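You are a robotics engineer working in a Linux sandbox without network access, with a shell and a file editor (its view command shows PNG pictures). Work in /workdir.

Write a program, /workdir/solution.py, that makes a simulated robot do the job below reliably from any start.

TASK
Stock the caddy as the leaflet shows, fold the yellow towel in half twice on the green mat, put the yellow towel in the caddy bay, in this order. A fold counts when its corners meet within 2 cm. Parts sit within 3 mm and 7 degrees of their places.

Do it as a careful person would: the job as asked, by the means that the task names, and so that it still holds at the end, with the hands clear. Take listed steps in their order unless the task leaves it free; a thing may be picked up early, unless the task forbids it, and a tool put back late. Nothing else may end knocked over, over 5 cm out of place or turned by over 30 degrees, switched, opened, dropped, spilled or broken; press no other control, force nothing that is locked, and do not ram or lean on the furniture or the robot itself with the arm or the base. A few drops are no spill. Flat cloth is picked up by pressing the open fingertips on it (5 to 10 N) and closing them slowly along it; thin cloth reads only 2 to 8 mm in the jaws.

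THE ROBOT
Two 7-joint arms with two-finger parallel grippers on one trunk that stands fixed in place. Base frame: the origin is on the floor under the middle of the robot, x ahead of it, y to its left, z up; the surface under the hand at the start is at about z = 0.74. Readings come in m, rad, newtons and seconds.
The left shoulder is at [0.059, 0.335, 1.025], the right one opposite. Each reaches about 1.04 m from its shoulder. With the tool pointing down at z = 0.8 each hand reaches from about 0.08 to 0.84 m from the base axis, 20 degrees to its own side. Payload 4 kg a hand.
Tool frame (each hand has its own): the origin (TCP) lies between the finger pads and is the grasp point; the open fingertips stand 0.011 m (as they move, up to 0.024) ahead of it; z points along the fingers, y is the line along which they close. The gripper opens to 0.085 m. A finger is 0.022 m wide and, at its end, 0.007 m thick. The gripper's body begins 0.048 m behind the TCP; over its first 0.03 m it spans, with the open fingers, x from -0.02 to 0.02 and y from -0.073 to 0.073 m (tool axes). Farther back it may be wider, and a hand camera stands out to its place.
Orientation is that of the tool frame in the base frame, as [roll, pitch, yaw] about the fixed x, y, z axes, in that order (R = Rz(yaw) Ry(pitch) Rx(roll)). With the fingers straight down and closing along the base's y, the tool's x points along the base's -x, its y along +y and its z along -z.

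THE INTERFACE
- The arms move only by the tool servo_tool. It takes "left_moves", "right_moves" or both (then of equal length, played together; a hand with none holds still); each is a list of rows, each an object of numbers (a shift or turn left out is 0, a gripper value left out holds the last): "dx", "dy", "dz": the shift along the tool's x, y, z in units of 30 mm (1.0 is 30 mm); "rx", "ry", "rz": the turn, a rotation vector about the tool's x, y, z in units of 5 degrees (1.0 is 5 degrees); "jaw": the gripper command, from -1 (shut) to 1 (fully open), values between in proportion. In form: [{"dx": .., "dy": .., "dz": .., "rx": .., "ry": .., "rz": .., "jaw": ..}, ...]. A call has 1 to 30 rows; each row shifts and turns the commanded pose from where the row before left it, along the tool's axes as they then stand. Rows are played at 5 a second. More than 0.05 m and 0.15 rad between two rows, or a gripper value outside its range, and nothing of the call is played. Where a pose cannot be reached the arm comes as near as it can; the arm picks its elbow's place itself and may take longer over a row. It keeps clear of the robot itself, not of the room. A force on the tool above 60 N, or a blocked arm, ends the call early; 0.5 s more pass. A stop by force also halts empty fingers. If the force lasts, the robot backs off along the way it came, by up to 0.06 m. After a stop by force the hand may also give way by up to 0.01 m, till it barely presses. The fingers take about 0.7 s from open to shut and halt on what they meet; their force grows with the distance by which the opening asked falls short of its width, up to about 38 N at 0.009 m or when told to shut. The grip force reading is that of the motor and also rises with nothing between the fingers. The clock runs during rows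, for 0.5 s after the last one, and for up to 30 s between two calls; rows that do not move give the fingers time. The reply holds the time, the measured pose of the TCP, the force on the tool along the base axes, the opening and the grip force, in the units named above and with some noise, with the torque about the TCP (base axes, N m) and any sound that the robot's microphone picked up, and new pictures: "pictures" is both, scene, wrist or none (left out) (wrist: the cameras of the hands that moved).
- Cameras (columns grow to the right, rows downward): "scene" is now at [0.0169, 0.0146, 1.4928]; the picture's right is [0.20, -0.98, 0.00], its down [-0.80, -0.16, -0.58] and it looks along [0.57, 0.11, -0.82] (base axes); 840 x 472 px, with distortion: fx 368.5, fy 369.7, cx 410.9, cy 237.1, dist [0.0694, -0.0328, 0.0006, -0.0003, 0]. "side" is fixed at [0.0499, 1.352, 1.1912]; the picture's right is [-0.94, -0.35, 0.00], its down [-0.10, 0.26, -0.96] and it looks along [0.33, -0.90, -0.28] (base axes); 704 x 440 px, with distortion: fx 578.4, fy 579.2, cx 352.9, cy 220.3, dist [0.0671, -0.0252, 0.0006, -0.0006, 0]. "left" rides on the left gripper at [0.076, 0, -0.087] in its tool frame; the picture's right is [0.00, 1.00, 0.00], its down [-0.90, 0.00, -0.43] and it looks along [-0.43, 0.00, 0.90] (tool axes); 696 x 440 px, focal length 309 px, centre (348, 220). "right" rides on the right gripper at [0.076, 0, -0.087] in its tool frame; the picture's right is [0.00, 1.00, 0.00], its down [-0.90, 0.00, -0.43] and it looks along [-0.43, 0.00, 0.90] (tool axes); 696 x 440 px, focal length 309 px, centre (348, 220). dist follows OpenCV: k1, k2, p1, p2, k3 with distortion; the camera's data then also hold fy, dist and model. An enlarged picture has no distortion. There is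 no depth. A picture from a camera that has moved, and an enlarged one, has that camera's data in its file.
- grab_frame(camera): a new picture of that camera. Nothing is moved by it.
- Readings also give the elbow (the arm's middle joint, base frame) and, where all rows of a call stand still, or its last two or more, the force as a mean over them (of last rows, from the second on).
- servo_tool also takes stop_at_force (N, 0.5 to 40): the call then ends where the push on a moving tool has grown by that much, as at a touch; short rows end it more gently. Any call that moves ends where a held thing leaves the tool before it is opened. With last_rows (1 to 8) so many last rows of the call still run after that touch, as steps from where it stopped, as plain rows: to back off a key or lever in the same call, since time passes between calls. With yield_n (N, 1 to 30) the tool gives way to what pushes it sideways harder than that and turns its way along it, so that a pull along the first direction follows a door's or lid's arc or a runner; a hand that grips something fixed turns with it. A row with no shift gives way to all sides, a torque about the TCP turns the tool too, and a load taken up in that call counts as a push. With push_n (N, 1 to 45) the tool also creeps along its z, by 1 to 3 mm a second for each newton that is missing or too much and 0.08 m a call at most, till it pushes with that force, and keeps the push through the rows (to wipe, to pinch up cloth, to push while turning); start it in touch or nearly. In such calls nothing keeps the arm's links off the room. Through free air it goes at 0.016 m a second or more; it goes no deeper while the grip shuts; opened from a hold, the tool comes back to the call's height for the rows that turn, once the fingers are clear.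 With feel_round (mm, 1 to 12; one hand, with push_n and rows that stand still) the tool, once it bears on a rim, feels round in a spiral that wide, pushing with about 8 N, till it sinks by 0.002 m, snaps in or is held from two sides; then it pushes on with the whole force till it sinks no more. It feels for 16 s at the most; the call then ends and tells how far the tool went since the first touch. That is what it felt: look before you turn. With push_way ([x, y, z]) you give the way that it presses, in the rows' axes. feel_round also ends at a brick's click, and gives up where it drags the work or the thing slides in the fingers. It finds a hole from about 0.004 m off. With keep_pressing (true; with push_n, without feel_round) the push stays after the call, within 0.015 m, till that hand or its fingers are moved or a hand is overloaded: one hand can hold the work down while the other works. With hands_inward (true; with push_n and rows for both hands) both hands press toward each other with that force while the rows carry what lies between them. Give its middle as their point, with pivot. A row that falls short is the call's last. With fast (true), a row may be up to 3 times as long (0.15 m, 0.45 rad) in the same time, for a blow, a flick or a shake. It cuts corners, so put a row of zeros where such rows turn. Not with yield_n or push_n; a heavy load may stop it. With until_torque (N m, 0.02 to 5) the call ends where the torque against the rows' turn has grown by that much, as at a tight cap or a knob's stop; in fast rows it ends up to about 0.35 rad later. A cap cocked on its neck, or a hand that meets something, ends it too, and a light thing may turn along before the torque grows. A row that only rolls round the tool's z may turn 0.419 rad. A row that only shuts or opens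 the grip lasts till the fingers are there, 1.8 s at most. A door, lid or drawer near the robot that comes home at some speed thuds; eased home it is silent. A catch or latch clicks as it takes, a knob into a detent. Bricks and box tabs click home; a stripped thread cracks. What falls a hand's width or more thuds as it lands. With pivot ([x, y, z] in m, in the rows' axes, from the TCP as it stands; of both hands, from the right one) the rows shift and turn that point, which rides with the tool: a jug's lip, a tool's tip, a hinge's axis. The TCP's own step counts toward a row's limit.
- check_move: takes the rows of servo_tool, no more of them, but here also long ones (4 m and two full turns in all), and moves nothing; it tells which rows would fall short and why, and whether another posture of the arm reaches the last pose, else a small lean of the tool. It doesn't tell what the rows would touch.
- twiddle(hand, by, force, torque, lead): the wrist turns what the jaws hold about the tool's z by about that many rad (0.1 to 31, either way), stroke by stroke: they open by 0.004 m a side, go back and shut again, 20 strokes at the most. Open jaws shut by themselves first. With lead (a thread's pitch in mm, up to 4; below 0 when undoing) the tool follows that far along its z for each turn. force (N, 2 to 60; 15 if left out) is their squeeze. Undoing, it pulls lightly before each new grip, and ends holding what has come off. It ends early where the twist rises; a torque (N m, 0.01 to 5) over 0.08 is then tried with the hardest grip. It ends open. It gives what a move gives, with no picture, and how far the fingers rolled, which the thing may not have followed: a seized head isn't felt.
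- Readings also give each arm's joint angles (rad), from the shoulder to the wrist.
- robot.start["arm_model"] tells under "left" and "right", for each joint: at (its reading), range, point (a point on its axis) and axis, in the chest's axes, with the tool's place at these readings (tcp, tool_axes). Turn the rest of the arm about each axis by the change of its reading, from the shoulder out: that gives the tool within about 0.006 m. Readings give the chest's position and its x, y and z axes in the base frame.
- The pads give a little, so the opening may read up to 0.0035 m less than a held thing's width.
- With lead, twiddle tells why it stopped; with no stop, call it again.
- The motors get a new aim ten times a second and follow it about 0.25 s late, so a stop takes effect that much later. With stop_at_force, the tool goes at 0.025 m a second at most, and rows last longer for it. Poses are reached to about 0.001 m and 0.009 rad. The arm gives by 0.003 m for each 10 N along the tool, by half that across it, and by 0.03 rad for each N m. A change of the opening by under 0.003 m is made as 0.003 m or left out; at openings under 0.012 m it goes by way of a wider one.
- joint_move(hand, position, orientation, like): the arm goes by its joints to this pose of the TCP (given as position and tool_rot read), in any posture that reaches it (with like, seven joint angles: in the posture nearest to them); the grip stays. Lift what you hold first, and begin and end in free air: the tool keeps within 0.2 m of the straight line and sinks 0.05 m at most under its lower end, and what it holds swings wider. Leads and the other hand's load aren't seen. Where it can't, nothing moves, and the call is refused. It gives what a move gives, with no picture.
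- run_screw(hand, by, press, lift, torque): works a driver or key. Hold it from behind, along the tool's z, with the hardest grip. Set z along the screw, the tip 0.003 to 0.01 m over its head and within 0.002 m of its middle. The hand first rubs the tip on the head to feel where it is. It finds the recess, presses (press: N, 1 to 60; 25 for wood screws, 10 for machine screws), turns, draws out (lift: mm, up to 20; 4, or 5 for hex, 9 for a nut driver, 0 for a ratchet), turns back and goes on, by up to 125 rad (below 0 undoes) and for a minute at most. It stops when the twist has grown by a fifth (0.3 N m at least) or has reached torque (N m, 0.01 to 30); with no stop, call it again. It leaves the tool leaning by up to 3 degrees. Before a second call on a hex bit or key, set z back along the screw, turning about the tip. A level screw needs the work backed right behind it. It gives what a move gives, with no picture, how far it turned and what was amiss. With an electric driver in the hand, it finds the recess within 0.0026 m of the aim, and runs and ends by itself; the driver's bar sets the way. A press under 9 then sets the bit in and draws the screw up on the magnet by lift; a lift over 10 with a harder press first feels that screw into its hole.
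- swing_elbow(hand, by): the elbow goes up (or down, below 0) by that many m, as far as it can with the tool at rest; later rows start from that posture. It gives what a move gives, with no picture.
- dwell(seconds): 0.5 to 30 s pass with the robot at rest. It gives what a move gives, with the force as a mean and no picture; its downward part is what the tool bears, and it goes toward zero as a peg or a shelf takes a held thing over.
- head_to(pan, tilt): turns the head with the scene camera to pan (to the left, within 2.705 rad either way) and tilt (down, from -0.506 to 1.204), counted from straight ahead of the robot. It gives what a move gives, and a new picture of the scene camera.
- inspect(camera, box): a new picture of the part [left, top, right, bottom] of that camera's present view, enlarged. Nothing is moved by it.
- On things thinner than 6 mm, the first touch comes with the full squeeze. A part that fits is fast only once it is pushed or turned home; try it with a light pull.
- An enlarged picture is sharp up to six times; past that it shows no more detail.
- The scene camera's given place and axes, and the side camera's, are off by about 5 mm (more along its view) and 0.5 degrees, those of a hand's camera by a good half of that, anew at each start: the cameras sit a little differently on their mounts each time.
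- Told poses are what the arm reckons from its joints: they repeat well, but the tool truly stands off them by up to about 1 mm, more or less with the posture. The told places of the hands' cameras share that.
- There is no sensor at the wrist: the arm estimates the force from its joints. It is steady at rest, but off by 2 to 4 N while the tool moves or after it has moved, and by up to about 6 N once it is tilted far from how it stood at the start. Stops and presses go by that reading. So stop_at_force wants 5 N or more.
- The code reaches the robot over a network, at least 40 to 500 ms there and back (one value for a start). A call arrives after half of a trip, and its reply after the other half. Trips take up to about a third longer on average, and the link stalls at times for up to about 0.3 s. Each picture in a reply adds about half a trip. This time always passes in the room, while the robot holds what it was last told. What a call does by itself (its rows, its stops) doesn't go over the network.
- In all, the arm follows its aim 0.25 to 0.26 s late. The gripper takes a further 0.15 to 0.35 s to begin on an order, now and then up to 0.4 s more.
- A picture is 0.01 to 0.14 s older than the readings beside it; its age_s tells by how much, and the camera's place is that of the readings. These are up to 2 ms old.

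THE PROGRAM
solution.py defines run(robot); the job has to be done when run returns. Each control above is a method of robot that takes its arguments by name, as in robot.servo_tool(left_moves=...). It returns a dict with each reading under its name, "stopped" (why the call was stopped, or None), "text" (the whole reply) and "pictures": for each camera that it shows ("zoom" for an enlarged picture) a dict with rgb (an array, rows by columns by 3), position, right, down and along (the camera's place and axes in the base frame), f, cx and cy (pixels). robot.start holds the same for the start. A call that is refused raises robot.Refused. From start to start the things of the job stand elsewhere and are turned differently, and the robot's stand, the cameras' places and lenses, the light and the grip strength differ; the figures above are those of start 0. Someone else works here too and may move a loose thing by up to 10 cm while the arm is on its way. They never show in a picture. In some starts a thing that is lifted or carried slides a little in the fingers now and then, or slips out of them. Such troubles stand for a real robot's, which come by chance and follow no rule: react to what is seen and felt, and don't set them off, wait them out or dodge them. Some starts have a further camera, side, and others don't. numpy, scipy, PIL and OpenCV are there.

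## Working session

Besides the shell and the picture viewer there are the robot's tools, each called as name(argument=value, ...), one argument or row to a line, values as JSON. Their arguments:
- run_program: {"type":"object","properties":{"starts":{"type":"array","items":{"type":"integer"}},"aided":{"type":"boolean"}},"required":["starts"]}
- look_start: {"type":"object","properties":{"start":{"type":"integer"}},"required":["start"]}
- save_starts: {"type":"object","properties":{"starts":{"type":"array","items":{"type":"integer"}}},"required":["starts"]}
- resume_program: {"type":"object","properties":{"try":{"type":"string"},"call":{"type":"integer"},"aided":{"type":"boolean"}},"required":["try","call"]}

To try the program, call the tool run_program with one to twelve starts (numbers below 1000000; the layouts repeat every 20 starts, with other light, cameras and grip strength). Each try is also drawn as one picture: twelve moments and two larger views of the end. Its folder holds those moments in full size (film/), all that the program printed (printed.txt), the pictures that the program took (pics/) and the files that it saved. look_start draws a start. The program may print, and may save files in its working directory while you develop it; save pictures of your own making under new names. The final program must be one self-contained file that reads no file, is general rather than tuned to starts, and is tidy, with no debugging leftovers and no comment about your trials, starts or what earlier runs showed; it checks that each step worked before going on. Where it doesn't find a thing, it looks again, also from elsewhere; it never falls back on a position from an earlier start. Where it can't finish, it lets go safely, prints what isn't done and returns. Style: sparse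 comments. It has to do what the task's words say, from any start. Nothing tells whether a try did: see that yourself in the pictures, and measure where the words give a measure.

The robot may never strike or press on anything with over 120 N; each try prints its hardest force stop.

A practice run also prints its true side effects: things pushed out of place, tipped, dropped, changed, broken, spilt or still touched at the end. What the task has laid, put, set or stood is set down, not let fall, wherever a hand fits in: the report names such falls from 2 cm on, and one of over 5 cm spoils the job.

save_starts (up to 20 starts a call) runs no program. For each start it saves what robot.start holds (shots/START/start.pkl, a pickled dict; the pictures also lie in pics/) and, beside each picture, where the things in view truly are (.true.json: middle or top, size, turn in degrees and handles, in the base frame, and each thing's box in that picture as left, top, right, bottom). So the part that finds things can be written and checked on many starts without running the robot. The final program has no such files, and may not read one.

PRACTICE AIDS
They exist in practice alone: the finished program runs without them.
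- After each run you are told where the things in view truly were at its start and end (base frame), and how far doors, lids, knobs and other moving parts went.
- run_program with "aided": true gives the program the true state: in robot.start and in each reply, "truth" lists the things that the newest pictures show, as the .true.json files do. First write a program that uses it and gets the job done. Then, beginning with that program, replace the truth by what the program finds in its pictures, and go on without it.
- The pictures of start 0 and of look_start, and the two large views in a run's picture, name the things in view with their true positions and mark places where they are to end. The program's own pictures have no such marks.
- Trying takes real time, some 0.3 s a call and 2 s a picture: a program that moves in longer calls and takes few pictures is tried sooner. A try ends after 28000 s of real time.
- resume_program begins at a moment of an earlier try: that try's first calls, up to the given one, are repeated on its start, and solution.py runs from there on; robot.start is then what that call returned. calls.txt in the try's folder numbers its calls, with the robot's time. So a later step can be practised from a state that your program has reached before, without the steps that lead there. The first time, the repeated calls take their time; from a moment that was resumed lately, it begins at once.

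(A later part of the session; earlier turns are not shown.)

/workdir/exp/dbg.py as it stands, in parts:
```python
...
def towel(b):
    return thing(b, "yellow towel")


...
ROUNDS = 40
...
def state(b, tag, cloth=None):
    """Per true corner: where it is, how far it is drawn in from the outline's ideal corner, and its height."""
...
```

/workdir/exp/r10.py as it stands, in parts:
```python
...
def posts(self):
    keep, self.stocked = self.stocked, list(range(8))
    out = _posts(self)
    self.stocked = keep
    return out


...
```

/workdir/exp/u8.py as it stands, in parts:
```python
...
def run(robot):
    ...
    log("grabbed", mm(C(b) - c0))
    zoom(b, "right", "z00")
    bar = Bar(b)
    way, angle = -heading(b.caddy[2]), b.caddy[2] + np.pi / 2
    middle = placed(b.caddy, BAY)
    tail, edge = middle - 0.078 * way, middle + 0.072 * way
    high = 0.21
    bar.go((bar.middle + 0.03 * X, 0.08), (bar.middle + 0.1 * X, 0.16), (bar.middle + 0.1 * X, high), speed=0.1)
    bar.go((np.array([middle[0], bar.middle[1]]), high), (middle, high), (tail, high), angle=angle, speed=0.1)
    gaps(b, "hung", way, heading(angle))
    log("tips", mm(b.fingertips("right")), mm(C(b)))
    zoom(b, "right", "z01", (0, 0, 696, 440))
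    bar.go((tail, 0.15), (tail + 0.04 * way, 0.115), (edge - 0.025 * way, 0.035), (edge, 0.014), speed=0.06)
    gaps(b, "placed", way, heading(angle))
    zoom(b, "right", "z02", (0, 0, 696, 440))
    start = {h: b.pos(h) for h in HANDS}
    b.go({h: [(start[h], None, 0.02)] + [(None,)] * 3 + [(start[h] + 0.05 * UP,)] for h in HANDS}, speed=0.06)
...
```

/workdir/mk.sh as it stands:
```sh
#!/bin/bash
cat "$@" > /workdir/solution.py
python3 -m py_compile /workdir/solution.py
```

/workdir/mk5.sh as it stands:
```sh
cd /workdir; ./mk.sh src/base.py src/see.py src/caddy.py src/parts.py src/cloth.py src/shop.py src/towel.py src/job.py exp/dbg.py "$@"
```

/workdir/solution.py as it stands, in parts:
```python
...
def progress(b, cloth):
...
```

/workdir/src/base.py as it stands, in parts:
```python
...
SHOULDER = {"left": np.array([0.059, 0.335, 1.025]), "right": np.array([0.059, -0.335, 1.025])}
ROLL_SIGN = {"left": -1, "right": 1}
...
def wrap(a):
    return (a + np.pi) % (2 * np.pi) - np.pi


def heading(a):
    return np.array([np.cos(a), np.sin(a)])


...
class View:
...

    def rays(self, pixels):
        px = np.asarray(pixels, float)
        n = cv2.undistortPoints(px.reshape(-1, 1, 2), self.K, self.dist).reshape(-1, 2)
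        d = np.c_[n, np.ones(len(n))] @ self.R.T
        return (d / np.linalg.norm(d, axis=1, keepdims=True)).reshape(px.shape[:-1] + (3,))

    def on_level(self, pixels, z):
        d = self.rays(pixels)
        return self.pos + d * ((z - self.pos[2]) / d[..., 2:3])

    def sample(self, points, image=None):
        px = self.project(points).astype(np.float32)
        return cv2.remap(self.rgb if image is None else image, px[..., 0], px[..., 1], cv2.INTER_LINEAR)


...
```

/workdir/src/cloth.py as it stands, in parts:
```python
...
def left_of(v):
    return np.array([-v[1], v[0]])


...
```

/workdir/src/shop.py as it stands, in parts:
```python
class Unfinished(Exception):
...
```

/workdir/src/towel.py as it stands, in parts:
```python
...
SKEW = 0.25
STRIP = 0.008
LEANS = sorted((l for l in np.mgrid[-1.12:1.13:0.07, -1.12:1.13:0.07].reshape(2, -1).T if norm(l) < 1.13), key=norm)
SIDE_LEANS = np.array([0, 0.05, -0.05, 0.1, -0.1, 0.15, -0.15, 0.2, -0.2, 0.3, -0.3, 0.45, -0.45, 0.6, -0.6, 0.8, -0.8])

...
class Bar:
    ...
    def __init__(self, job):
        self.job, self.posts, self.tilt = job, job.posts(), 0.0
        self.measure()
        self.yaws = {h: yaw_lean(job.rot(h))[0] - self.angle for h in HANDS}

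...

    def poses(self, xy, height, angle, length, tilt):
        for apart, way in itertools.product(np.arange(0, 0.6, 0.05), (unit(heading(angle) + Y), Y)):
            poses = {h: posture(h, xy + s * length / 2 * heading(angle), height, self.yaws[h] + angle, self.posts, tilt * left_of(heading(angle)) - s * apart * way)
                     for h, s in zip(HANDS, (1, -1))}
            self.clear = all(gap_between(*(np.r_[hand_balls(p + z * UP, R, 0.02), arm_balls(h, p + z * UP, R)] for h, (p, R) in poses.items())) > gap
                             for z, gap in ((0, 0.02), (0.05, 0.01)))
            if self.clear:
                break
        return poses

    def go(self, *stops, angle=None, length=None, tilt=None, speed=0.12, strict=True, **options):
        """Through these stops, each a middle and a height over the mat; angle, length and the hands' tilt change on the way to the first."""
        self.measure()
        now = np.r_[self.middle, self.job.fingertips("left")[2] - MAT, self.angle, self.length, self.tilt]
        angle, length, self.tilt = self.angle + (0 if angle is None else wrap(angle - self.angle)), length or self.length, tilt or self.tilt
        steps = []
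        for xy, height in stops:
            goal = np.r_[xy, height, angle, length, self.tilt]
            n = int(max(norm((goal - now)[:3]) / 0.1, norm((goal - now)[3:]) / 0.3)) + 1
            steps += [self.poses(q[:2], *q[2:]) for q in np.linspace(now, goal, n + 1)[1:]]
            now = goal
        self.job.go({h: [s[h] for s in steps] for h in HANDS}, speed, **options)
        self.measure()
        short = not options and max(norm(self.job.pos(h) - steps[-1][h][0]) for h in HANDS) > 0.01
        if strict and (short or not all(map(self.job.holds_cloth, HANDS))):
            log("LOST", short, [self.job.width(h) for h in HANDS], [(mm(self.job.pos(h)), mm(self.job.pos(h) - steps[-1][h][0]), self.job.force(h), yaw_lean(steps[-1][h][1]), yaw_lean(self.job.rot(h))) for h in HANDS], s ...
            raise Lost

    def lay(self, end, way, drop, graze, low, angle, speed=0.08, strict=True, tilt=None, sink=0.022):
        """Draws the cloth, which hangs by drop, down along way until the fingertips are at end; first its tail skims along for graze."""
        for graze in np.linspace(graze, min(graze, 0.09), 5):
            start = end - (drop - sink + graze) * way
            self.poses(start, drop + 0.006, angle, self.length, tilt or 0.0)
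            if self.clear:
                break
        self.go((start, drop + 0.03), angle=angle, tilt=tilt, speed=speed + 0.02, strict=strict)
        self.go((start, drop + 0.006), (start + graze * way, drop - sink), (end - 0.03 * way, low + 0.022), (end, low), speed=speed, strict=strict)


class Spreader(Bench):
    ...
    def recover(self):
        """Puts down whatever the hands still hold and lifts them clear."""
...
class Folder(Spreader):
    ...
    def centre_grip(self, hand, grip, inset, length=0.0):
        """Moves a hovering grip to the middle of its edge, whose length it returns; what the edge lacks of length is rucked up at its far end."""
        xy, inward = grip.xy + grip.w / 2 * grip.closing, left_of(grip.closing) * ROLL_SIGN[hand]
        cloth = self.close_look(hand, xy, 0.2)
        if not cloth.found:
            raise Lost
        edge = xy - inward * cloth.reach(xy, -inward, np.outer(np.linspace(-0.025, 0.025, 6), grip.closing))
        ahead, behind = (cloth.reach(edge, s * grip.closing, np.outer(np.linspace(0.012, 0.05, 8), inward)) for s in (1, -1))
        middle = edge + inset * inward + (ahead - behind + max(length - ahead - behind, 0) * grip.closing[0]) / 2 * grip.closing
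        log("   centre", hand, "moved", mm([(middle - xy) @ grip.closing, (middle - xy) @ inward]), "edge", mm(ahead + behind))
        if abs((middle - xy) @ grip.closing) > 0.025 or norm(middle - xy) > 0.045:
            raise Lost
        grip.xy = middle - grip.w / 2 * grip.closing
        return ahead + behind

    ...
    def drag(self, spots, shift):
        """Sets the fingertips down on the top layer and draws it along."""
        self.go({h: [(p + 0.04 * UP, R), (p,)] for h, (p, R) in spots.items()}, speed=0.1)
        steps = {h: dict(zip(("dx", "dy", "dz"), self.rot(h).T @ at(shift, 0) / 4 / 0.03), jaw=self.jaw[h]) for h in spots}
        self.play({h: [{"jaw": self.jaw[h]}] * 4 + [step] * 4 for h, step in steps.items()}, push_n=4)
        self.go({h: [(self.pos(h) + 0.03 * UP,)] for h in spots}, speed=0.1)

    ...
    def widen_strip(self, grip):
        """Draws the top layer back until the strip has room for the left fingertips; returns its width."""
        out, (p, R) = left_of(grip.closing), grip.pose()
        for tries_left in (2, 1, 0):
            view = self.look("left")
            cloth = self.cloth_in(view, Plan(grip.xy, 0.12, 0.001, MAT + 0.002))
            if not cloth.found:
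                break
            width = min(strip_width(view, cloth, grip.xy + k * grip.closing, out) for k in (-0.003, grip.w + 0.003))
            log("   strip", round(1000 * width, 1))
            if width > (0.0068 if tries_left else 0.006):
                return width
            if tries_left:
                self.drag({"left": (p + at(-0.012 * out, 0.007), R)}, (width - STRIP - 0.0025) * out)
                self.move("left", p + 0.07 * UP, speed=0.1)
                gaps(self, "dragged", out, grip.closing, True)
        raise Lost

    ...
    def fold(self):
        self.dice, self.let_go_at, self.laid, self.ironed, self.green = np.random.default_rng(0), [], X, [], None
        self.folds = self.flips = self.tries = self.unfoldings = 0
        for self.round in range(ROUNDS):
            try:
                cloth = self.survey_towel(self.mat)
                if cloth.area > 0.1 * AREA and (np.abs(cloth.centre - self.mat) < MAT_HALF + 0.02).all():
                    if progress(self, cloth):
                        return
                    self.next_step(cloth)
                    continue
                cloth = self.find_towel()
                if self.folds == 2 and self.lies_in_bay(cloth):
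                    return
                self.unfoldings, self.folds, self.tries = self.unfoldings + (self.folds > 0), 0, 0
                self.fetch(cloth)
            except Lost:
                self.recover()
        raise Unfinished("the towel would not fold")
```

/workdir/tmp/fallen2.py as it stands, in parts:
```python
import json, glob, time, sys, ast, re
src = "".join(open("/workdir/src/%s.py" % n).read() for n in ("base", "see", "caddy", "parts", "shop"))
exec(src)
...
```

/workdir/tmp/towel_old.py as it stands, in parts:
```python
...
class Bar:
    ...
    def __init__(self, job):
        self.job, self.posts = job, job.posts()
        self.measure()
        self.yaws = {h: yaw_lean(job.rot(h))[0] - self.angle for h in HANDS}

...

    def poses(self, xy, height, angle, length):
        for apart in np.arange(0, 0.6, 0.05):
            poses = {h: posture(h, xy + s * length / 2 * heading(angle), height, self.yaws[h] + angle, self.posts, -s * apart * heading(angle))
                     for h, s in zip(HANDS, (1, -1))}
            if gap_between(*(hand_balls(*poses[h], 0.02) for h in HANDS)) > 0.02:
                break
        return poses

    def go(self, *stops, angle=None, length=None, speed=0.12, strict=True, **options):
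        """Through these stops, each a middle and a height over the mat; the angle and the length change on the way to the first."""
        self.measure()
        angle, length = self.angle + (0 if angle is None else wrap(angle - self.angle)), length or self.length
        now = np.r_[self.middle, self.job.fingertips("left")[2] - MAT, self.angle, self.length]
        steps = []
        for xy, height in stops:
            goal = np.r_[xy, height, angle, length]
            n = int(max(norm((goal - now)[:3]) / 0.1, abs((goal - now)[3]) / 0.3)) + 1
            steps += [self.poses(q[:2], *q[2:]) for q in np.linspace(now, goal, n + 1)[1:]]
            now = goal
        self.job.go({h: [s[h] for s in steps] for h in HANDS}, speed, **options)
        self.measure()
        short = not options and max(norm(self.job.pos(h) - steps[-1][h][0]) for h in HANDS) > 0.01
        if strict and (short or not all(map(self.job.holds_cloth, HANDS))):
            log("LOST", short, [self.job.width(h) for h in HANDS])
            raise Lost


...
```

```bash
cd /workdir; python3 - <<'E'
s=open('src/towel.py').read()
def rep(a,b):
    global s
    assert s.count(a)==1,(a,s.count(a))
    s=s.replace(a,b)
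rep("[step] * 4 for h, step in steps.items()}, push_n=4)","[step] * 4 for h, step in steps.items()}, push_n=5.5)")
rep("(width - STRIP - 0.0025) * out)","(width - STRIP - 0.004) * out)")
# the bar's tilt is unused
rep("self.job, self.posts, self.tilt = job, job.posts(), 0.0","self.job, self.posts = job, job.posts()")
rep("def poses(self, xy, height, angle, length, tilt):","def poses(self, xy, height, angle, length):")
rep("self.posts, tilt * left_of(heading(angle)) - s * apart * way)","self.posts, -s * apart * way)")
rep("def go(self, *stops, angle=None, length=None, tilt=None, speed","def go(self, *stops, angle=None, length=None, speed")
rep("angle, length and the hands' tilt change on","angle and length change on")
rep("self.angle, self.length, self.tilt]","self.angle, self.length]")
rep("angle, length, self.tilt = self.angle + (0 if angle is None else wrap(angle - self.angle)), length or self.length, tilt or self.tilt","angle, length = self.angle + (0 if angle is None else wrap(angle - self.angle)), length or self.length")
rep("goal = np.r_[xy, height, angle, length, self.tilt]","goal = np.r_[xy, height, angle, length]")
rep("speed=0.08, strict=True, tilt=None, sink=0.022):","speed=0.08, strict=True, sink=0.022):")
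rep("angle, self.length, tilt or 0.0)","angle, self.length)")
rep("angle=angle, tilt=tilt, speed","angle=angle, speed")
rep("left_of(grip.closing) * ROLL_SIGN[hand]","-np.sign(SHOULDER[hand][1]) * left_of(grip.closing)")
rep('''        for self.round in range(ROUNDS):
            try:''','''        for self.round in itertools.count():
            if self.state["clock"] > PATIENCE or self.round > PATIENCE / 10:
                raise Unfinished("the towel would not fold")
            try:''')
rep('''                self.recover()
        raise Unfinished("the towel would not fold")''','''                self.recover()''')
rep("STRIP = 0.008\n","STRIP = 0.008\nPATIENCE = 3600\n")
open('src/towel.py','w').write(s)
E
grep -n "ROLL_SIGN" src/*.py | head; grep -n "tilt" src/towel.py | grep -v "grip.tilt\|self.tilt" ; grep -nE "\b(log|mm|drawing|gaps|zoom|snap|aims|halves|fallen_truth|layer_order|report|progress|layer_picture|before_lift|keep|show|thing|towel|state|hanging)\(" src/*.py | grep -vE "^[a-z/.]+:[0-9]+: +(log|drawing|gaps|zoom|snap|aims|halves|layer_order|report|layer_picture|before_lift)\(" | cut -c1-200
```

```text
src/base.py:17:ROLL_SIGN = {"left": -1, "right": 1}
src/base.py:223:            by_joint = np.pi + ROLL_SIGN[h] * self.joints(h)[6] + outward(h, self.pos(h))
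23:    def __init__(self, xy, closing, w, tilt=0.0):
src/caddy.py:55:    light = np.log(view.rgb[..., :2].astype(np.float32).mean(-1) + 8)
src/cloth.py:45:    light = np.log(rgb[..., :2].astype(np.float32).mean(-1) + 8)
src/parts.py:3:# Colours as log(R/G), log(G/B) and log brightness, each less that of the table's wood, and the spread of the brightness.
src/parts.py:74:        colour = np.dstack([rg, gb, np.log(light)])
src/see.py:54:    return np.log(f[..., 0] / f[..., 1]), np.log(f[..., 1] / f[..., 2]), f.mean(-1)
src/towel.py:452:    light = np.log(view.sample(np.insert(points, 2, MAT + 0.002, axis=-1))[..., :2].mean((0, 2)) + 8)
src/towel.py:730:                    if progress(self, cloth):
```

```bash
cd /workdir; cat > mkfinal.py <<'E'
import re, ast
s = "".join(open("src/%s.py" % n).read() for n in "base see caddy parts cloth shop towel job".split())
s = s.replace("                    if progress(self, cloth):\n                        return\n", "")
s = re.sub(r"(?m)^ +(log|drawing|gaps|zoom|snap|aims|halves|layer_order|report|layer_picture|before_lift)\(.*\)\n", "", s)
ast.parse(s)
open("solution.py", "w").write(s)
E
python3 mkfinal.py && python3 -m pyflakes solution.py; wc solution.py; sed -n 1,142p solution.py
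```

```text
 1830 12152 94025 solution.py
import contextlib
import copy
import functools
import itertools

import cv2
import numpy as np
from scipy import ndimage
from scipy.optimize import least_squares
from scipy.spatial.transform import Rotation as Rot

HANDS = ("left", "right")
DOWN = np.diag([-1.0, 1.0, -1.0])
MAX_OPEN = 0.085
UP = np.array([0.0, 0.0, 1.0])
SHOULDER = {"left": np.array([0.059, 0.335, 1.025]), "right": np.array([0.059, -0.335, 1.025])}
ROLL_SIGN = {"left": -1, "right": 1}
USUAL_JOINTS = [0.0, 0.4, 0.0, 1.5, 0.0, 1.3, 0.0]
UPPER_ARM, FOREARM, WRIST_TO_TCP = 0.421, 0.314, 0.31


def unit(v):
    v = np.asarray(v, float)
    return v / (np.linalg.norm(v) + 1e-12)


def norm(v):
    return float(np.linalg.norm(v))


def wrap(a):
    return (a + np.pi) % (2 * np.pi) - np.pi


def heading(a):
    return np.array([np.cos(a), np.sin(a)])


def bearing(v):
    return float(np.arctan2(v[1], v[0]))


def at(xy, z):
    return np.array([xy[0], xy[1], z], float)


def turn(axis, angle):
    return Rot.from_rotvec(unit(axis) * angle).as_matrix()


def down(yaw, lean=(0.0, 0.0)):
    """Fingers down, leaning toward the level vector lean by its length; at yaw 0 the camera is on the robot's side."""
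    return Rot.from_rotvec([lean[1], -lean[0], 0.0]).as_matrix() @ turn(UP, yaw) @ DOWN


def yaw_lean(R):
    lean = unit(R[:2, 2]) * np.arccos(np.clip(-R[2, 2], -1, 1))
    upright = Rot.from_rotvec([lean[1], -lean[0], 0.0]).as_matrix().T @ R
    return float(np.arctan2(-upright[0, 1], upright[1, 1])), lean


def outward(hand, p):
    return bearing(np.asarray(p)[:2] - SHOULDER[hand][:2])


def elbow_and_wrist(hand, p, R):
    wrist = p - WRIST_TO_TCP * R[:, 2]
    v = wrist - SHOULDER[hand]
    d = norm(v)
    slope = np.arcsin(v[2] / d) + np.arccos(np.clip((d * d + UPPER_ARM ** 2 - FOREARM ** 2) / (2 * d * UPPER_ARM), -1, 1))
    return SHOULDER[hand] + UPPER_ARM * at(unit(v[:2]) * np.cos(slope), np.sin(slope)), wrist


def in_reach(hand, p, R, margin=0.03):
    elbow, wrist = elbow_and_wrist(hand, p, R)
    return 0.27 < norm(wrist - SHOULDER[hand]) < UPPER_ARM + FOREARM - margin and unit(wrist - elbow) @ R[:, 2] > np.cos(1.9)


def arm_balls(hand, p, R):
    elbow, wrist = elbow_and_wrist(hand, p, R)
    return np.c_[np.r_[np.linspace(SHOULDER[hand], elbow, 6), np.linspace(elbow, wrist, 5)], np.linspace(0.1, 0.06, 11)]


def reaching(hand, p, yaw, lean=(0.0, 0.0)):
    """This orientation, leaning outward or inward by as much as it takes to reach p."""
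    for extra in sorted(np.arange(-1.2, 1.2, 0.04), key=abs):
        R = down(yaw, np.asarray(lean) + extra * heading(outward(hand, p)))
        if in_reach(hand, np.asarray(p, float), R):
            return R
    return down(yaw, lean)


def tip(w):
    """How far the fingertips stand ahead of the TCP at this opening."""
    return 0.011 + 0.055 * (np.sqrt(1 - ((w / 2 - 0.005) / 0.057) ** 2) - 0.753)


def hand_balls(p, R, w):
    """Fingers, gripper, cameras and wrist as rows of centre and radius; the fingers come first."""
    balls = [(0, s * (w / 2 + 0.004), z, 0.012) for z in (0.005, -0.012) for s in (-1, 1)]
    for s in (-1, 1):
        balls += [(0, s * (w / 2 + 0.008), -0.03, 0.017), (0, s * (w / 4 + 0.034), -0.06, 0.02), (0.055, s * 0.028, -0.152, 0.025)]
    balls += [(0, 0, -0.09, 0.04), (0, 0, -0.13, 0.042), (0, 0, -0.18, 0.042), (0, 0, -0.24, 0.055), (0, 0, -0.31, 0.07)]
    balls = np.array(balls + [(0.076, 0, -0.1, 0.02)])
    return np.c_[p + balls[:, :3] @ R.T, balls[:, 3]]


def gap_to_posts(balls, posts):
    """The least distance to upright cylinders given as rows of x, y, radius, top."""
    if not len(posts):
        return 1.0
    posts = np.asarray(posts, float)
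    aside = np.linalg.norm(balls[:, None, :2] - posts[:, :2], axis=-1) - posts[:, 2]
    above = balls[:, None, 2] - posts[:, 3]
    return float((np.hypot(np.maximum(aside, 0), np.maximum(above, 0)) - balls[:, None, 3]).min())


def gap_between(a, b):
    return float((np.linalg.norm(a[:, None, :3] - b[:, :3], axis=-1) - a[:, None, 3] - b[:, 3]).min())


def roll(hand, p, yaw):
    """The last joint's turn from its natural place; its stops lie near half a turn either way."""
    return wrap(yaw - outward(hand, p) - np.pi)


def unwound(hand, p, R):
    """A pose as position, yaw and lean, with the yaw counted so that the last joint never has to pass its stop."""
    yaw, lean = yaw_lean(R)
    return np.r_[p, outward(hand, p) + (yaw - outward(hand, p)) % (2 * np.pi), lean]


def eye_pose(hand, target, yaw, distance, ahead=0.03):
    """A pose within reach from which the hand's camera has the target in view."""
    for lean in sorted(np.arange(-0.8, 1.2, 0.04), key=abs):
        R = down(yaw, lean * heading(outward(hand, target)))
        p = target - R @ [ahead, 0, distance]
        if in_reach(hand, p, R):
            break
    return p, R
python3.13: No module named pyflakes
```

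```bash
cd /workdir; python3 - <<'E'
import ast,builtins,collections,re
src=open('solution.py').read(); t=ast.parse(src)
defs=[n.name for n in ast.walk(t) if isinstance(n,(ast.FunctionDef,ast.ClassDef))]
tops=[x.id for n in t.body if isinstance(n,ast.Assign) for g in n.targets for x in ast.walk(g) if isinstance(x,ast.Name)]
imports=[(a.asname or a.name) for n in t.body if isinstance(n,(ast.Import,ast.ImportFrom)) for a in n.names]
for d in defs+tops+imports:
    if len(re.findall(r'\b'+d+r'\b',src))<2: print('unused',d)
stored={n.id for n in ast.walk(t) if isinstance(n,ast.Name) and isinstance(n.ctx,ast.Store)}|{a.arg for n in ast.walk(t) if isinstance(n,ast.arguments) for a in n.args+n.kwonlyargs+[x for x in (n.vararg,n.kwarg) if x]}|set(defs)|set(imports)|set(dir(builtins))|{n.name for n in ast.walk(t) if isinstance(n,ast.ExceptHandler)}
print('undefined',{n.id for n in ast.walk(t) if isinstance(n,ast.Name) and isinstance(n.ctx,ast.Load)}-stored)
for f in ast.walk(t):
    if isinstance(f,ast.FunctionDef):
        st={n.id for n in ast.walk(f) if isinstance(n,ast.Name) and isinstance(n.ctx,ast.Store)}|{a.arg for a in f.args.args}
        ld={n.id for n in ast.walk(f) if isinstance(n,ast.Name) and isinstance(n.ctx,ast.Load)}
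        if st-ld-{'_','self'}: print(f.name,st-ld)
E
awk '/^class Bench/,/^class Lost/' solution.py | sed -n 40,400p
```

```text
unused on_level
undefined set()
        p = at(self.caddy[:2] + (-0.05, 0.42), 1.05) if hand == "left" else np.array([0.42, self.caddy[1] - 0.25, 1.05])
        self.fly(hand, p, reaching(hand, p, outward(hand, p) + np.pi), MAX_OPEN)
        self.untangle(hand)

    def untangle(self, hand):
        """Takes a raised arm whose shoulder has swung round back to its usual posture."""
        if abs(self.joints(hand)[0]) > 1.7:
            with contextlib.suppress(self.robot.Refused):
                self.note(self.robot.joint_move(hand=hand, position=self.state[hand + "_position"], orientation=self.state[hand + "_tool_rot"], like=USUAL_JOINTS))

    def scene_views(self):
        """Pictures of the table from the head, turned more and more ways."""
        yield View(self.note(self.robot.grab_frame(camera="scene"))["pictures"]["scene"])
        aside = {h: at((0.35, 1.5 * SHOULDER[h][1]), 1.12) for h in HANDS}
        self.go({h: [self.leaning(h, at(self.pos(h), 1.12)), (p, reaching(h, p, outward(h, p) + np.pi))] for h, p in aside.items()})
        for pan in (0.0, -0.5, 0.5):
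            yield View(self.note(self.robot.head_to(pan=pan, tilt=0.95))["pictures"]["scene"])

    def find_caddy(self):
        for view in self.scene_views():
            self.caddy, match = caddy_guess(view)
            if match > 0.7:
                return
        raise Unfinished("the caddy was not found")

    def calibrate(self, hand):
        """Looks at the caddy's empty holes from several sides, which places both the caddy and the hand's camera."""
        self.park(HANDS[hand == "left"])
        for attempt in range(3):
            block, views = at(placed(self.caddy, BLOCK_MIDDLE), BLOCK), []
            for yaw, distance in ((-1.5, 0.13), (0, 0.2), (1.5, 0.13), (-0.7, 0.16), (0.7, 0.16))[:3 + 2 * attempt]:
                self.fly(hand, *eye_pose(hand, block, outward(hand, block) + np.pi + yaw, distance), MAX_OPEN)
                views.append(self.look(hand))
            fit = mount_error(views, self.caddy)
            if fit:
                self.mount[hand], self.caddy = fit
                return
            self.park(hand)
            self.find_caddy()
        raise Unfinished("the caddy's holes were not found")

    def parts_view(self, hand="right"):
        return PartsView(self.look(hand), placed(self.caddy, (0.04, -0.23)), self.width(hand))

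    def sight_caddy(self, hand):
        """Takes the caddy's pose anew from its empty holes and its parts; returns the numbers of the parts that stand in their holes."""
        self.park(HANDS[hand == "left"])
        for _ in range(3):
            block, views = at(placed(self.caddy, BLOCK_MIDDLE), 0.82), []
            for ahead in (0.09, 0.03):
                self.fly(hand, *eye_pose(hand, block, outward(hand, block) + np.pi, 0.2, ahead), MAX_OPEN)
                views.append(self.parts_view(hand))
            empty = [i for i in range(len(HOLES)) if i not in self.stocked]
            found = find_holes(views[0].view, self.caddy, empty, 0.02, 0.08) if empty else {}
            matches = {i: pinpoint(views, SUNK[i], self.hole(i), 0.018) for i in self.stocked}
            found.update({i: xy for i, (xy, match) in matches.items() if match > 0.08})
            if len(found) >= 4:
                pose = fitted(self.caddy, found)
                agree = [i for i, xy in found.items() if norm(xy - placed(pose, HOLES[i, :2])) < 0.004]
                if len(agree) >= 4:
                    self.caddy = pose
                    return [i for i in agree if i in self.stocked]
            self.park(hand)
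            self.find_caddy()
        raise Unfinished("the caddy was not found again")


def lying(toward):
    """The axes of a part that lies with its top toward this bearing."""
    return turn(UP, toward) @ turn((0, 1, 0), np.pi / 2)


class Stocker(Bench):
    """Moves the parts into the caddy with the right hand."""

    def survey_parts(self, passes=1):
        """Looks along the right of the caddy at least so many times, and again while parts are missing."""
        wanted = [kind for i, kind in enumerate(LEAFLET) if i not in self.stocked]
        views = self.views = []
        for k, y in enumerate((-0.235, -0.17, -0.33), 1):
            for x in (0.16, 0.02, -0.13):
                self.fly("right", *eye_pose("right", at(placed(self.caddy, (x, y)), 0.8), np.pi / 2, 0.31, 0.0), MAX_OPEN)
                views.append(self.parts_view())
            self.loose = find_parts(views, wanted, placed(self.caddy, (0.03, -0.21)), 0.17 + 0.04 * k, self.caddy)
            if len(self.loose) == len(wanted) and k >= passes:
                break
        plugs = [xy for kind, xy in self.loose if kind is PLUG]
        if len(plugs) == 2:
            self.rack_turn = bearing(plugs[0] - plugs[1])

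    def plan_grip(self, i, xy):
        """The hand's orientation at the part and at its hole, such that both are in reach and clear of the other things."""
        kind, posts = LEAFLET[i], self.posts()

        def ways(p, w, lean, yaws):
            for yaw in yaws:
                R = down(yaw, -lean * heading(yaw))
                if abs(roll("right", p, yaw)) < 2.5 and in_reach("right", p, R, 0.02) and in_reach("right", p + 0.06 * UP, R, 0.01):
                    gap = min(gap_to_posts(hand_balls(p - s * R[:, 2], R, w), posts[(posts[:, 3] > 0.78)]) for s in (0, 0.03, 0.06))
                    yield 0.05 * abs(roll("right", p, yaw)) + 100 * max(0, 0.015 - gap), yaw, R

        # The leaflet shows the plugs' flats along the caddy's sides.
        twist = self.caddy[2] - self.rack_turn if kind is PLUG else 0.0
        yaws, options = np.radians(np.arange(0, 360, 10)), []
        for lean in (0, 0.1, -0.1, 0.2, -0.2, 0.3, -0.3, 0.4, -0.4, 0.5, 0.6):
            if options and min(o[0] for o in options) < abs(lean):
                break
            takes = ways(at(xy, kind.foot + kind.grip), kind.freed + 0.008, lean, yaws)
            puts = list(ways(at(self.hole(i), FLOOR + kind.grip), kind.freed, lean, yaws + twist))
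            options += [(a[0] + b[0] + abs(lean) + 0.02 * abs(a[1] - b[1]), a[2], b[2]) for a in takes for b in puts
                        if kind is not PLUG or abs(wrap(6 * (b[1] - a[1] - twist))) < 0.1]
        if not options:
            raise Unfinished("the " + kind.name + " is out of reach")
        return min(options, key=lambda o: o[0])[1:]

    def holds_part(self, kind):
        return abs(self.width("right") - kind.held) < 0.004

    def holds_anything(self):
        """Fingers that have lost their hold take a moment to shut."""
        self.go({"right": [(None,)] * 4})
        return self.width("right") > 0.004

    def back_off(self, kind):
        p, R = self.pos("right"), self.rot("right")
        self.move("right", w=kind.freed)
        self.move("right", p - max(0.065, kind.height - kind.grip + 0.045) * R[:, 2], speed=0.1)

    def set_down(self, kind, xy):
        """Lowers whatever is still in the hand till it stands, and lets go."""
        if self.holds_anything():
            self.move("right", at(xy, kind.foot + kind.grip), speed=0.025, stop_at_force=6)
        self.back_off(kind)

    def take(self, kind, xy, R):
        """Where the part stood, if it is now in the hand."""
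        self.fly("right", *eye_pose("right", at(xy, kind.foot + kind.height), yaw_lean(R)[0], 0.09, 0.07), 0.07)
        views = [self.parts_view()]
        xy, match = pinpoint(views, kind, xy)
        w = kind.freed + 0.008
        self.fly("right", at(xy, kind.foot + kind.grip) - 0.075 * R[:, 2], R, max(w, 0.05), speed=0.15)
        views.append(self.parts_view())
        xy, match = pinpoint(views, kind, xy)
        last = likeness(views[1:], kind, xy[None], 0.0015)[0]
        if match < 0.07 or last < 0.03:
            return None
        p = at(xy, kind.foot + kind.grip)
        self.go({"right": [(p - 0.06 * R[:, 2], R, w), (None,), (p,)]}, speed=0.1)
        if norm(self.pos("right") - p) < 0.003:
            self.move("right", w=0.0)
        if not self.holds_part(kind):
            return self.back_off(kind)
        self.move("right", p + 0.035 * UP, speed=0.05)
        return xy if self.holds_part(kind) else self.set_down(kind, xy)

    def bring(self, kind, xy, foot, R):
        self.go({"right": self.route("right", at(xy, foot + kind.grip), R, kind.held, (kind.radius, kind.grip + 0.008))}, speed=0.15)

    def sight_holes(self):
        """Updates the caddy's pose from the holes that the right hand's camera sees; False if they aren't there."""
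        empty = [i for i in range(len(HOLES)) if i not in self.stocked]
        found = find_holes(self.look("right"), self.caddy, empty, 0.008)
        if found:
            self.caddy = fitted(self.caddy, found)
        return bool(found)

    def put(self, i, R):
        kind = LEAFLET[i]
        over = lambda foot: at(self.hole(i), foot + kind.grip)
        lack = lambda: self.pos("right")[2] - kind.grip - FLOOR
        self.bring(kind, self.hole(i), BLOCK + 0.022, R)
        for _ in range(3):
            if not self.holds_part(kind):
                break
            if not self.sight_holes():
                self.move("right", *self.leaning("right", over(BLOCK + 0.1)), speed=0.12)
                if not self.sight_holes():
                    break
            self.move("right", over(BLOCK + 0.018), R, speed=0.08)
            self.move("right", over(FLOOR - 0.002), speed=0.025, stop_at_force=7)
            if lack() > 0.012 and self.holds_part(kind):
                self.play({"right": [{"jaw": -1}] * 3}, push_n=8, feel_round=5, push_way=(R.T @ -UP).tolist())
            if lack() < 0.022:
                self.back_off(kind)
                return True
            self.move("right", self.pos("right") + 0.02 * UP, speed=0.05)
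        return False

    def stands_in_hole(self, i):
        xy, match = pinpoint([self.parts_view()], SUNK[i], self.hole(i))
        return match > 0.06 and norm(xy - self.hole(i)) < 0.004 or i in self.sight_caddy("right")

    def move_part(self, i, xy):
        kind = LEAFLET[i]
        others = [(k, p) for k, p in self.loose if p is not xy]
        everything, self.loose = self.loose, others
        take, put = self.plan_grip(i, xy)
        self.loose = everything
        xy = self.take(kind, xy, take)
        if xy is None:
            return False
        self.loose, self.in_hand = others, (kind, xy, take)
        if not self.put(i, put):
            self.put_back()
            self.loose = everything
            self.sight_caddy("right")
            return False
        self.in_hand = None
        self.stocked.append(i)
        if not self.stands_in_hole(i):
            self.stocked.pop()
        return i in self.stocked

    def put_back(self):
        (kind, xy, R), self.in_hand = self.in_hand, None
        if self.holds_anything():
            self.bring(kind, xy, kind.foot + 0.055, R)
        self.set_down(kind, xy)

    def plan_turn(self, kind, xy, toward, leans, frames):
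        """Poses to grip a lying part, leaning toward its foot, and to put it into the bay with its own axes as one of these frames."""
        posts, middle, options = self.posts(), at(xy, TABLE + kind.radius), []

        def fits(p, R):
            balls = hand_balls(p, R, kind.freed + 0.012)
            return (abs(roll("right", p, yaw_lean(R)[0])) < 2.6 and in_reach("right", p, R, 0.02) and in_reach("right", p + 0.06 * UP, R, 0.01)
                    and gap_to_posts(balls, posts) > 0.002 and (balls[8:, 2] - balls[8:, 3]).min() > FLOOR + 0.006)

        for lean, yaw in itertools.product(leans, (toward, toward + np.pi)):
            p, R = at(xy + (kind.grip - kind.height / 2) * heading(toward), FLOOR + 0.025), down(yaw, -lean * heading(toward))
            for frame in frames if fits(p, R) else ():
                swing = frame @ lying(toward).T
                q = at(placed(self.caddy, BAY), FLOOR + max(kind.radius, frame[2, 2] * kind.height / 2)) + swing @ (p - middle)
                if fits(q, swing @ R):
                    options.append((abs(lean - leans[0]) + 0.05 * abs(roll("right", q, yaw_lean(swing @ R)[0])), (p, R), (q, swing @ R)))
        return min(options, key=lambda o: o[0])[1:] if options else None

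    def turn_fallen(self, kind, take, put):
        (p, R), (q, S), w = take, put, kind.freed + 0.012
        if not self.fly("right", p + 0.06 * UP, R, w):
            return
        self.move("right", p, speed=0.06)
        self.move("right", w=0.0)
        if self.holds_part(kind):
            self.go({"right": [(p + 0.06 * UP,)] + self.route("right", q + 0.03 * UP, S, w, (kind.grip, kind.grip + 0.008))}, speed=0.12)
            if self.holds_anything():
                self.move("right", q - 0.008 * UP, speed=0.025, stop_at_force=6)
        self.move("right", w=w)
        self.move("right", self.pos("right") - 0.07 * self.rot("right")[:, 2], speed=0.08)

    def stand_up(self, kind):
        """Stands a fallen part in the bay; one that lies awkwardly is first laid there a better way round."""
        bay, turns = placed(self.caddy, BAY), np.arange(24) * np.pi / 12
        upright = [turn(UP, a) for a in turns]
        xy, toward, match = find_fallen(self.views, kind, placed(self.caddy, (0.03, -0.15)), 0.27, self.posts())
        for _ in range(3):
            if match < 0.08:
                return
            self.fly("right", *eye_pose("right", at(xy, TABLE), outward("right", xy) + np.pi, 0.22, 0.02), MAX_OPEN)
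            xy, toward, match = find_fallen([self.parts_view()], kind, xy, 0.06, self.posts())
            last = self.plan_turn(kind, xy, toward, (0.8, 0.65, 0.95), upright)
            handy = [] if last else [lying(a) for a in turns if all(self.plan_turn(kind, bay, a + k, (0.8,), upright) for k in (-0.15, 0.15))]
            plan = last or self.plan_turn(kind, xy, toward, (0, 0.15, -0.15, 0.3, -0.3, 0.45, -0.45), handy)
            if match < 0.08 or not plan:
                return
            self.turn_fallen(kind, *plan)
            if last:
                break
            xy = bay
        self.fly("right", *eye_pose("right", at(bay, 0.8), outward("right", bay) + np.pi, 0.2, 0.07), MAX_OPEN)
        xy, match = pinpoint([self.parts_view()], kind, bay, 0.03)
        self.loose += [(kind, xy)] * (match > 0.07)

    def stock(self):
        self.rack_turn = np.pi / 2
        self.survey_parts()
        self.rack = [xy for kind, xy in self.loose if kind.foot == FLOOR]
        for i, kind in enumerate(LEAFLET):
            for attempt in range(6):
                if kind.foot == TABLE and attempt and all(k is not kind for k, _ in self.loose):
                    self.stand_up(kind)
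                places = [xy for k, xy in self.loose if k is kind]
                if places and self.move_part(i, places[0]):
                    break
                self.survey_parts(min(attempt + 1, 3))
            else:
                raise Unfinished("the " + kind.name + " could not be stocked")


X, Y = np.eye(2)
SHUT_TIP = 0.024
BITE = 0.042
SKEW = 0.25
STRIP = 0.008
PATIENCE = 3600
LEANS = sorted((l for l in np.mgrid[-1.12:1.13:0.07, -1.12:1.13:0.07].reshape(2, -1).T if norm(l) < 1.13), key=norm)
SIDE_LEANS = np.array([0, 0.05, -0.05, 0.1, -0.1, 0.15, -0.15, 0.2, -0.2, 0.3, -0.3, 0.45, -0.45, 0.6, -0.6, 0.8, -0.8])


class Lost(Exception):
```

```bash
cd /workdir; grep -n "rays(" src/*.py; python3 - <<'E'
import re
s=open('src/base.py').read()
a=s.index('    def on_level'); b=s.index('    def sample')
s=s[:a]+s[b:]
if not any('.rays(' in open('src/%s.py'%n).read() for n in 'see caddy parts cloth shop towel job'.split()):
    a=s.index('    def rays'); b=s.index('    def sample'); s=s[:a]+s[b:]
open('src/base.py','w').write(s)
s=open('src/towel.py').read()
assert s.count("            except Lost:\n")==1
s=s.replace("            except Lost:\n","            except (Lost, self.robot.Refused):\n")
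open('src/towel.py','w').write(s)
E
python3 mkfinal.py; cat tmp/fake4.py | head -70
```

```text
src/base.py:171:    def rays(self, pixels):
src/base.py:178:        d = self.rays(pixels)
import sys,os,time; sys.path.insert(0,'/workdir/tmp')
from fake import *
import solution as S
os.makedirs('/workdir/tmp/f',exist_ok=True); os.chdir('/workdir/tmp/f')

def pic(b,hand,poly,box=(0,0,696,440)):
    k=696/(box[2]-box[0])
    R=b.rot(hand); p=b.pos(hand)
    j=dict(position=p+R@[.076,0,-.087],right=R@[0,1,0],down=R@[-.9,0,-.43],along=R@[-.43,0,.9],f=309*k,cx=(348-box[0])*k,cy=(220-box[1])*k,rgb=np.zeros((440,696,3),np.uint8))
    j['rgb'][:]=(70,80,65); v=S.View(j)
    cv2.fillPoly(v.rgb,[np.round(v.project([S.at(q,.744) for q in poly])).astype(np.int32)],(200,150,50)); v.rgb+=np.random.randint(0,6,v.rgb.shape,dtype=np.uint8); return j
def rect(x0,x1,y0,y1): return np.array([(x0,y0),(x1,y0),(x1,y1),(x0,y1)])
for k in map(int,sys.argv[1:]):
    r=Fake(k,[]); b=S.Folder(r); c=np.array(S.thing(b,'tractor caddy')['centre']); b.caddy=np.r_[c[:2],0]; m=b.mat=c[:2]+[.025,.345]
    b.stocked=list(range(8))
    e=np.array([np.clip(.56,m[0]-.02,m[0]+.04),m[1]-.12]); o=S.left_of(S.heading(.25)); half=rect(-.015,.155,-.15,.15)@np.array([o,S.left_of(o)])+e
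    quarter=rect(-.083,.083,-.15,.005)+(c[0]-.06,m[1])
    flat=rect(-.15,.15,-.163,.163)+m
    ear=np.array([(-.15,-.163),(.12,-.163),(.15,-.133),(.15,.163),(-.15,.163)])+m
    inbay=rect(-.083,.083,-.078,.078)+(c[0]-.056,c[1])
    seq=[rect(-.07,.07,-.1,.1)+m,np.array([(-.15,-.15),(.15,-.15),(.15,.15)])+m,ear,ear,flat,half,rect(-.1,.1,-.15,.045)+(c[0]-.06,m[1]),flat,half,quarter,quarter,inbay,inbay,inbay,inbay]
    good=[0,0,0,0,0,0,0,1,0,0,1,1]
    st=dict(i=-1)
    old=b.survey_towel
    def survey(m):
        st['i']+=1; print('  survey',st['i'],b.folds); return old(m)
    b.survey_towel=survey
    r.grab_frame=lambda camera: dict(r.s,pictures={camera:pic(b,camera if camera!='scene' else 'left',seq[st['i']])})
    r.inspect=lambda camera,box: dict(r.s,pictures={'zoom':pic(b,camera,seq[st['i']],box)})
    S.LIMIT=9999; b.sight_caddy=lambda h: list(range(8)); S.Folder.lies_in_bay=getattr(S,'_in_bay',S.Folder.lies_in_bay)
    S.bare=lambda *a:0.0
    ob=b.look_in_bay
    def bay():
        st['i']+=1; return ob()
    b.look_in_bay=bay
    os_=r.servo_tool
    def servo(**kw):
        if 'stop_at_force' in kw: kw={h:v[:1] for h,v in kw.items() if 'moves' in h}; kw={h:[dict(x,**{a:x[a]*.1 for a in('dx','dy','dz','rx','ry','rz')}) for x in v] for h,v in kw.items()}
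        n=max(len(v) for h,v in kw.items() if 'moves' in h)
        for i in range(n):
            out=os_(**{h:v[i:i+1] for h,v in kw.items() if 'moves' in h}); r.s['clock']=min(r.s['clock'],500); b.state.update(out)
            B={h:S.hand_balls(b.pos(h),b.rot(h),b.width(h)) for h in S.HANDS}
            g=min(S.gap_to_posts(B[h][4:],b.posts()) for h in B); gb=S.gap_between(*[np.r_[B[h],S.arm_balls(h,b.pos(h),b.rot(h))] for h in B])
            rr=max(abs(S.roll(h,b.pos(h),S.yaw_lean(b.rot(h))[0])) for h in B)
            if g<.004 or gb<.005 or rr>2.8: print('   ',st['i'],'gap',round(g,3),round(gb,3),'roll',round(rr,2),S.mm(b.pos('left')),S.mm(b.pos('right')))
        if b.jaw['left']<-.99 or True: r.s['left_gripper_width']=max(r.s['left_gripper_width'],.0035); out['left_gripper_width']=r.s['left_gripper_width']
        return out
    r.servo_tool=servo; t=time.time(); print(k,m)
    b.fold(); print('  done',st['i'],'%.0fs'%(time.time()-t))
```

```bash
cd /workdir; sed -e 's/^os.makedirs.*/&\nS.thing=lambda b,n:[t for t in b.state.get("truth",[]) if t["name"]==n][0]; S.mm=lambda v:np.round(np.asarray(v,float)*1000).astype(int).tolist()\nimport itertools; _sw=S.strip_width; _c=itertools.cycle([.004,.004,.008,.008]); S.strip_width=lambda *a:(_sw(*a),next(_c))[1]/' tmp/fake4.py > tmp/fake5.py; timeout 500 python3 tmp/fake5.py 0 5 2>&1 | tail -50
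```

```text
0 [0.6   0.335]
  survey 0 0
  survey 1 0
  survey 2 0
  survey 3 0
  survey 4 0
  survey 5 1
  survey 6 2
  survey 7 0
  survey 8 1
  survey 9 2
  survey 10 2
  survey 12 2
  done 13 8s
5 [0.5   0.135]
  survey 0 0
  survey 1 0
  survey 2 0
  survey 3 0
  survey 4 0
  survey 5 1
  survey 6 2
  survey 7 0
  survey 8 1
  survey 9 2
  survey 10 2
  survey 12 2
  done 13 8s
```

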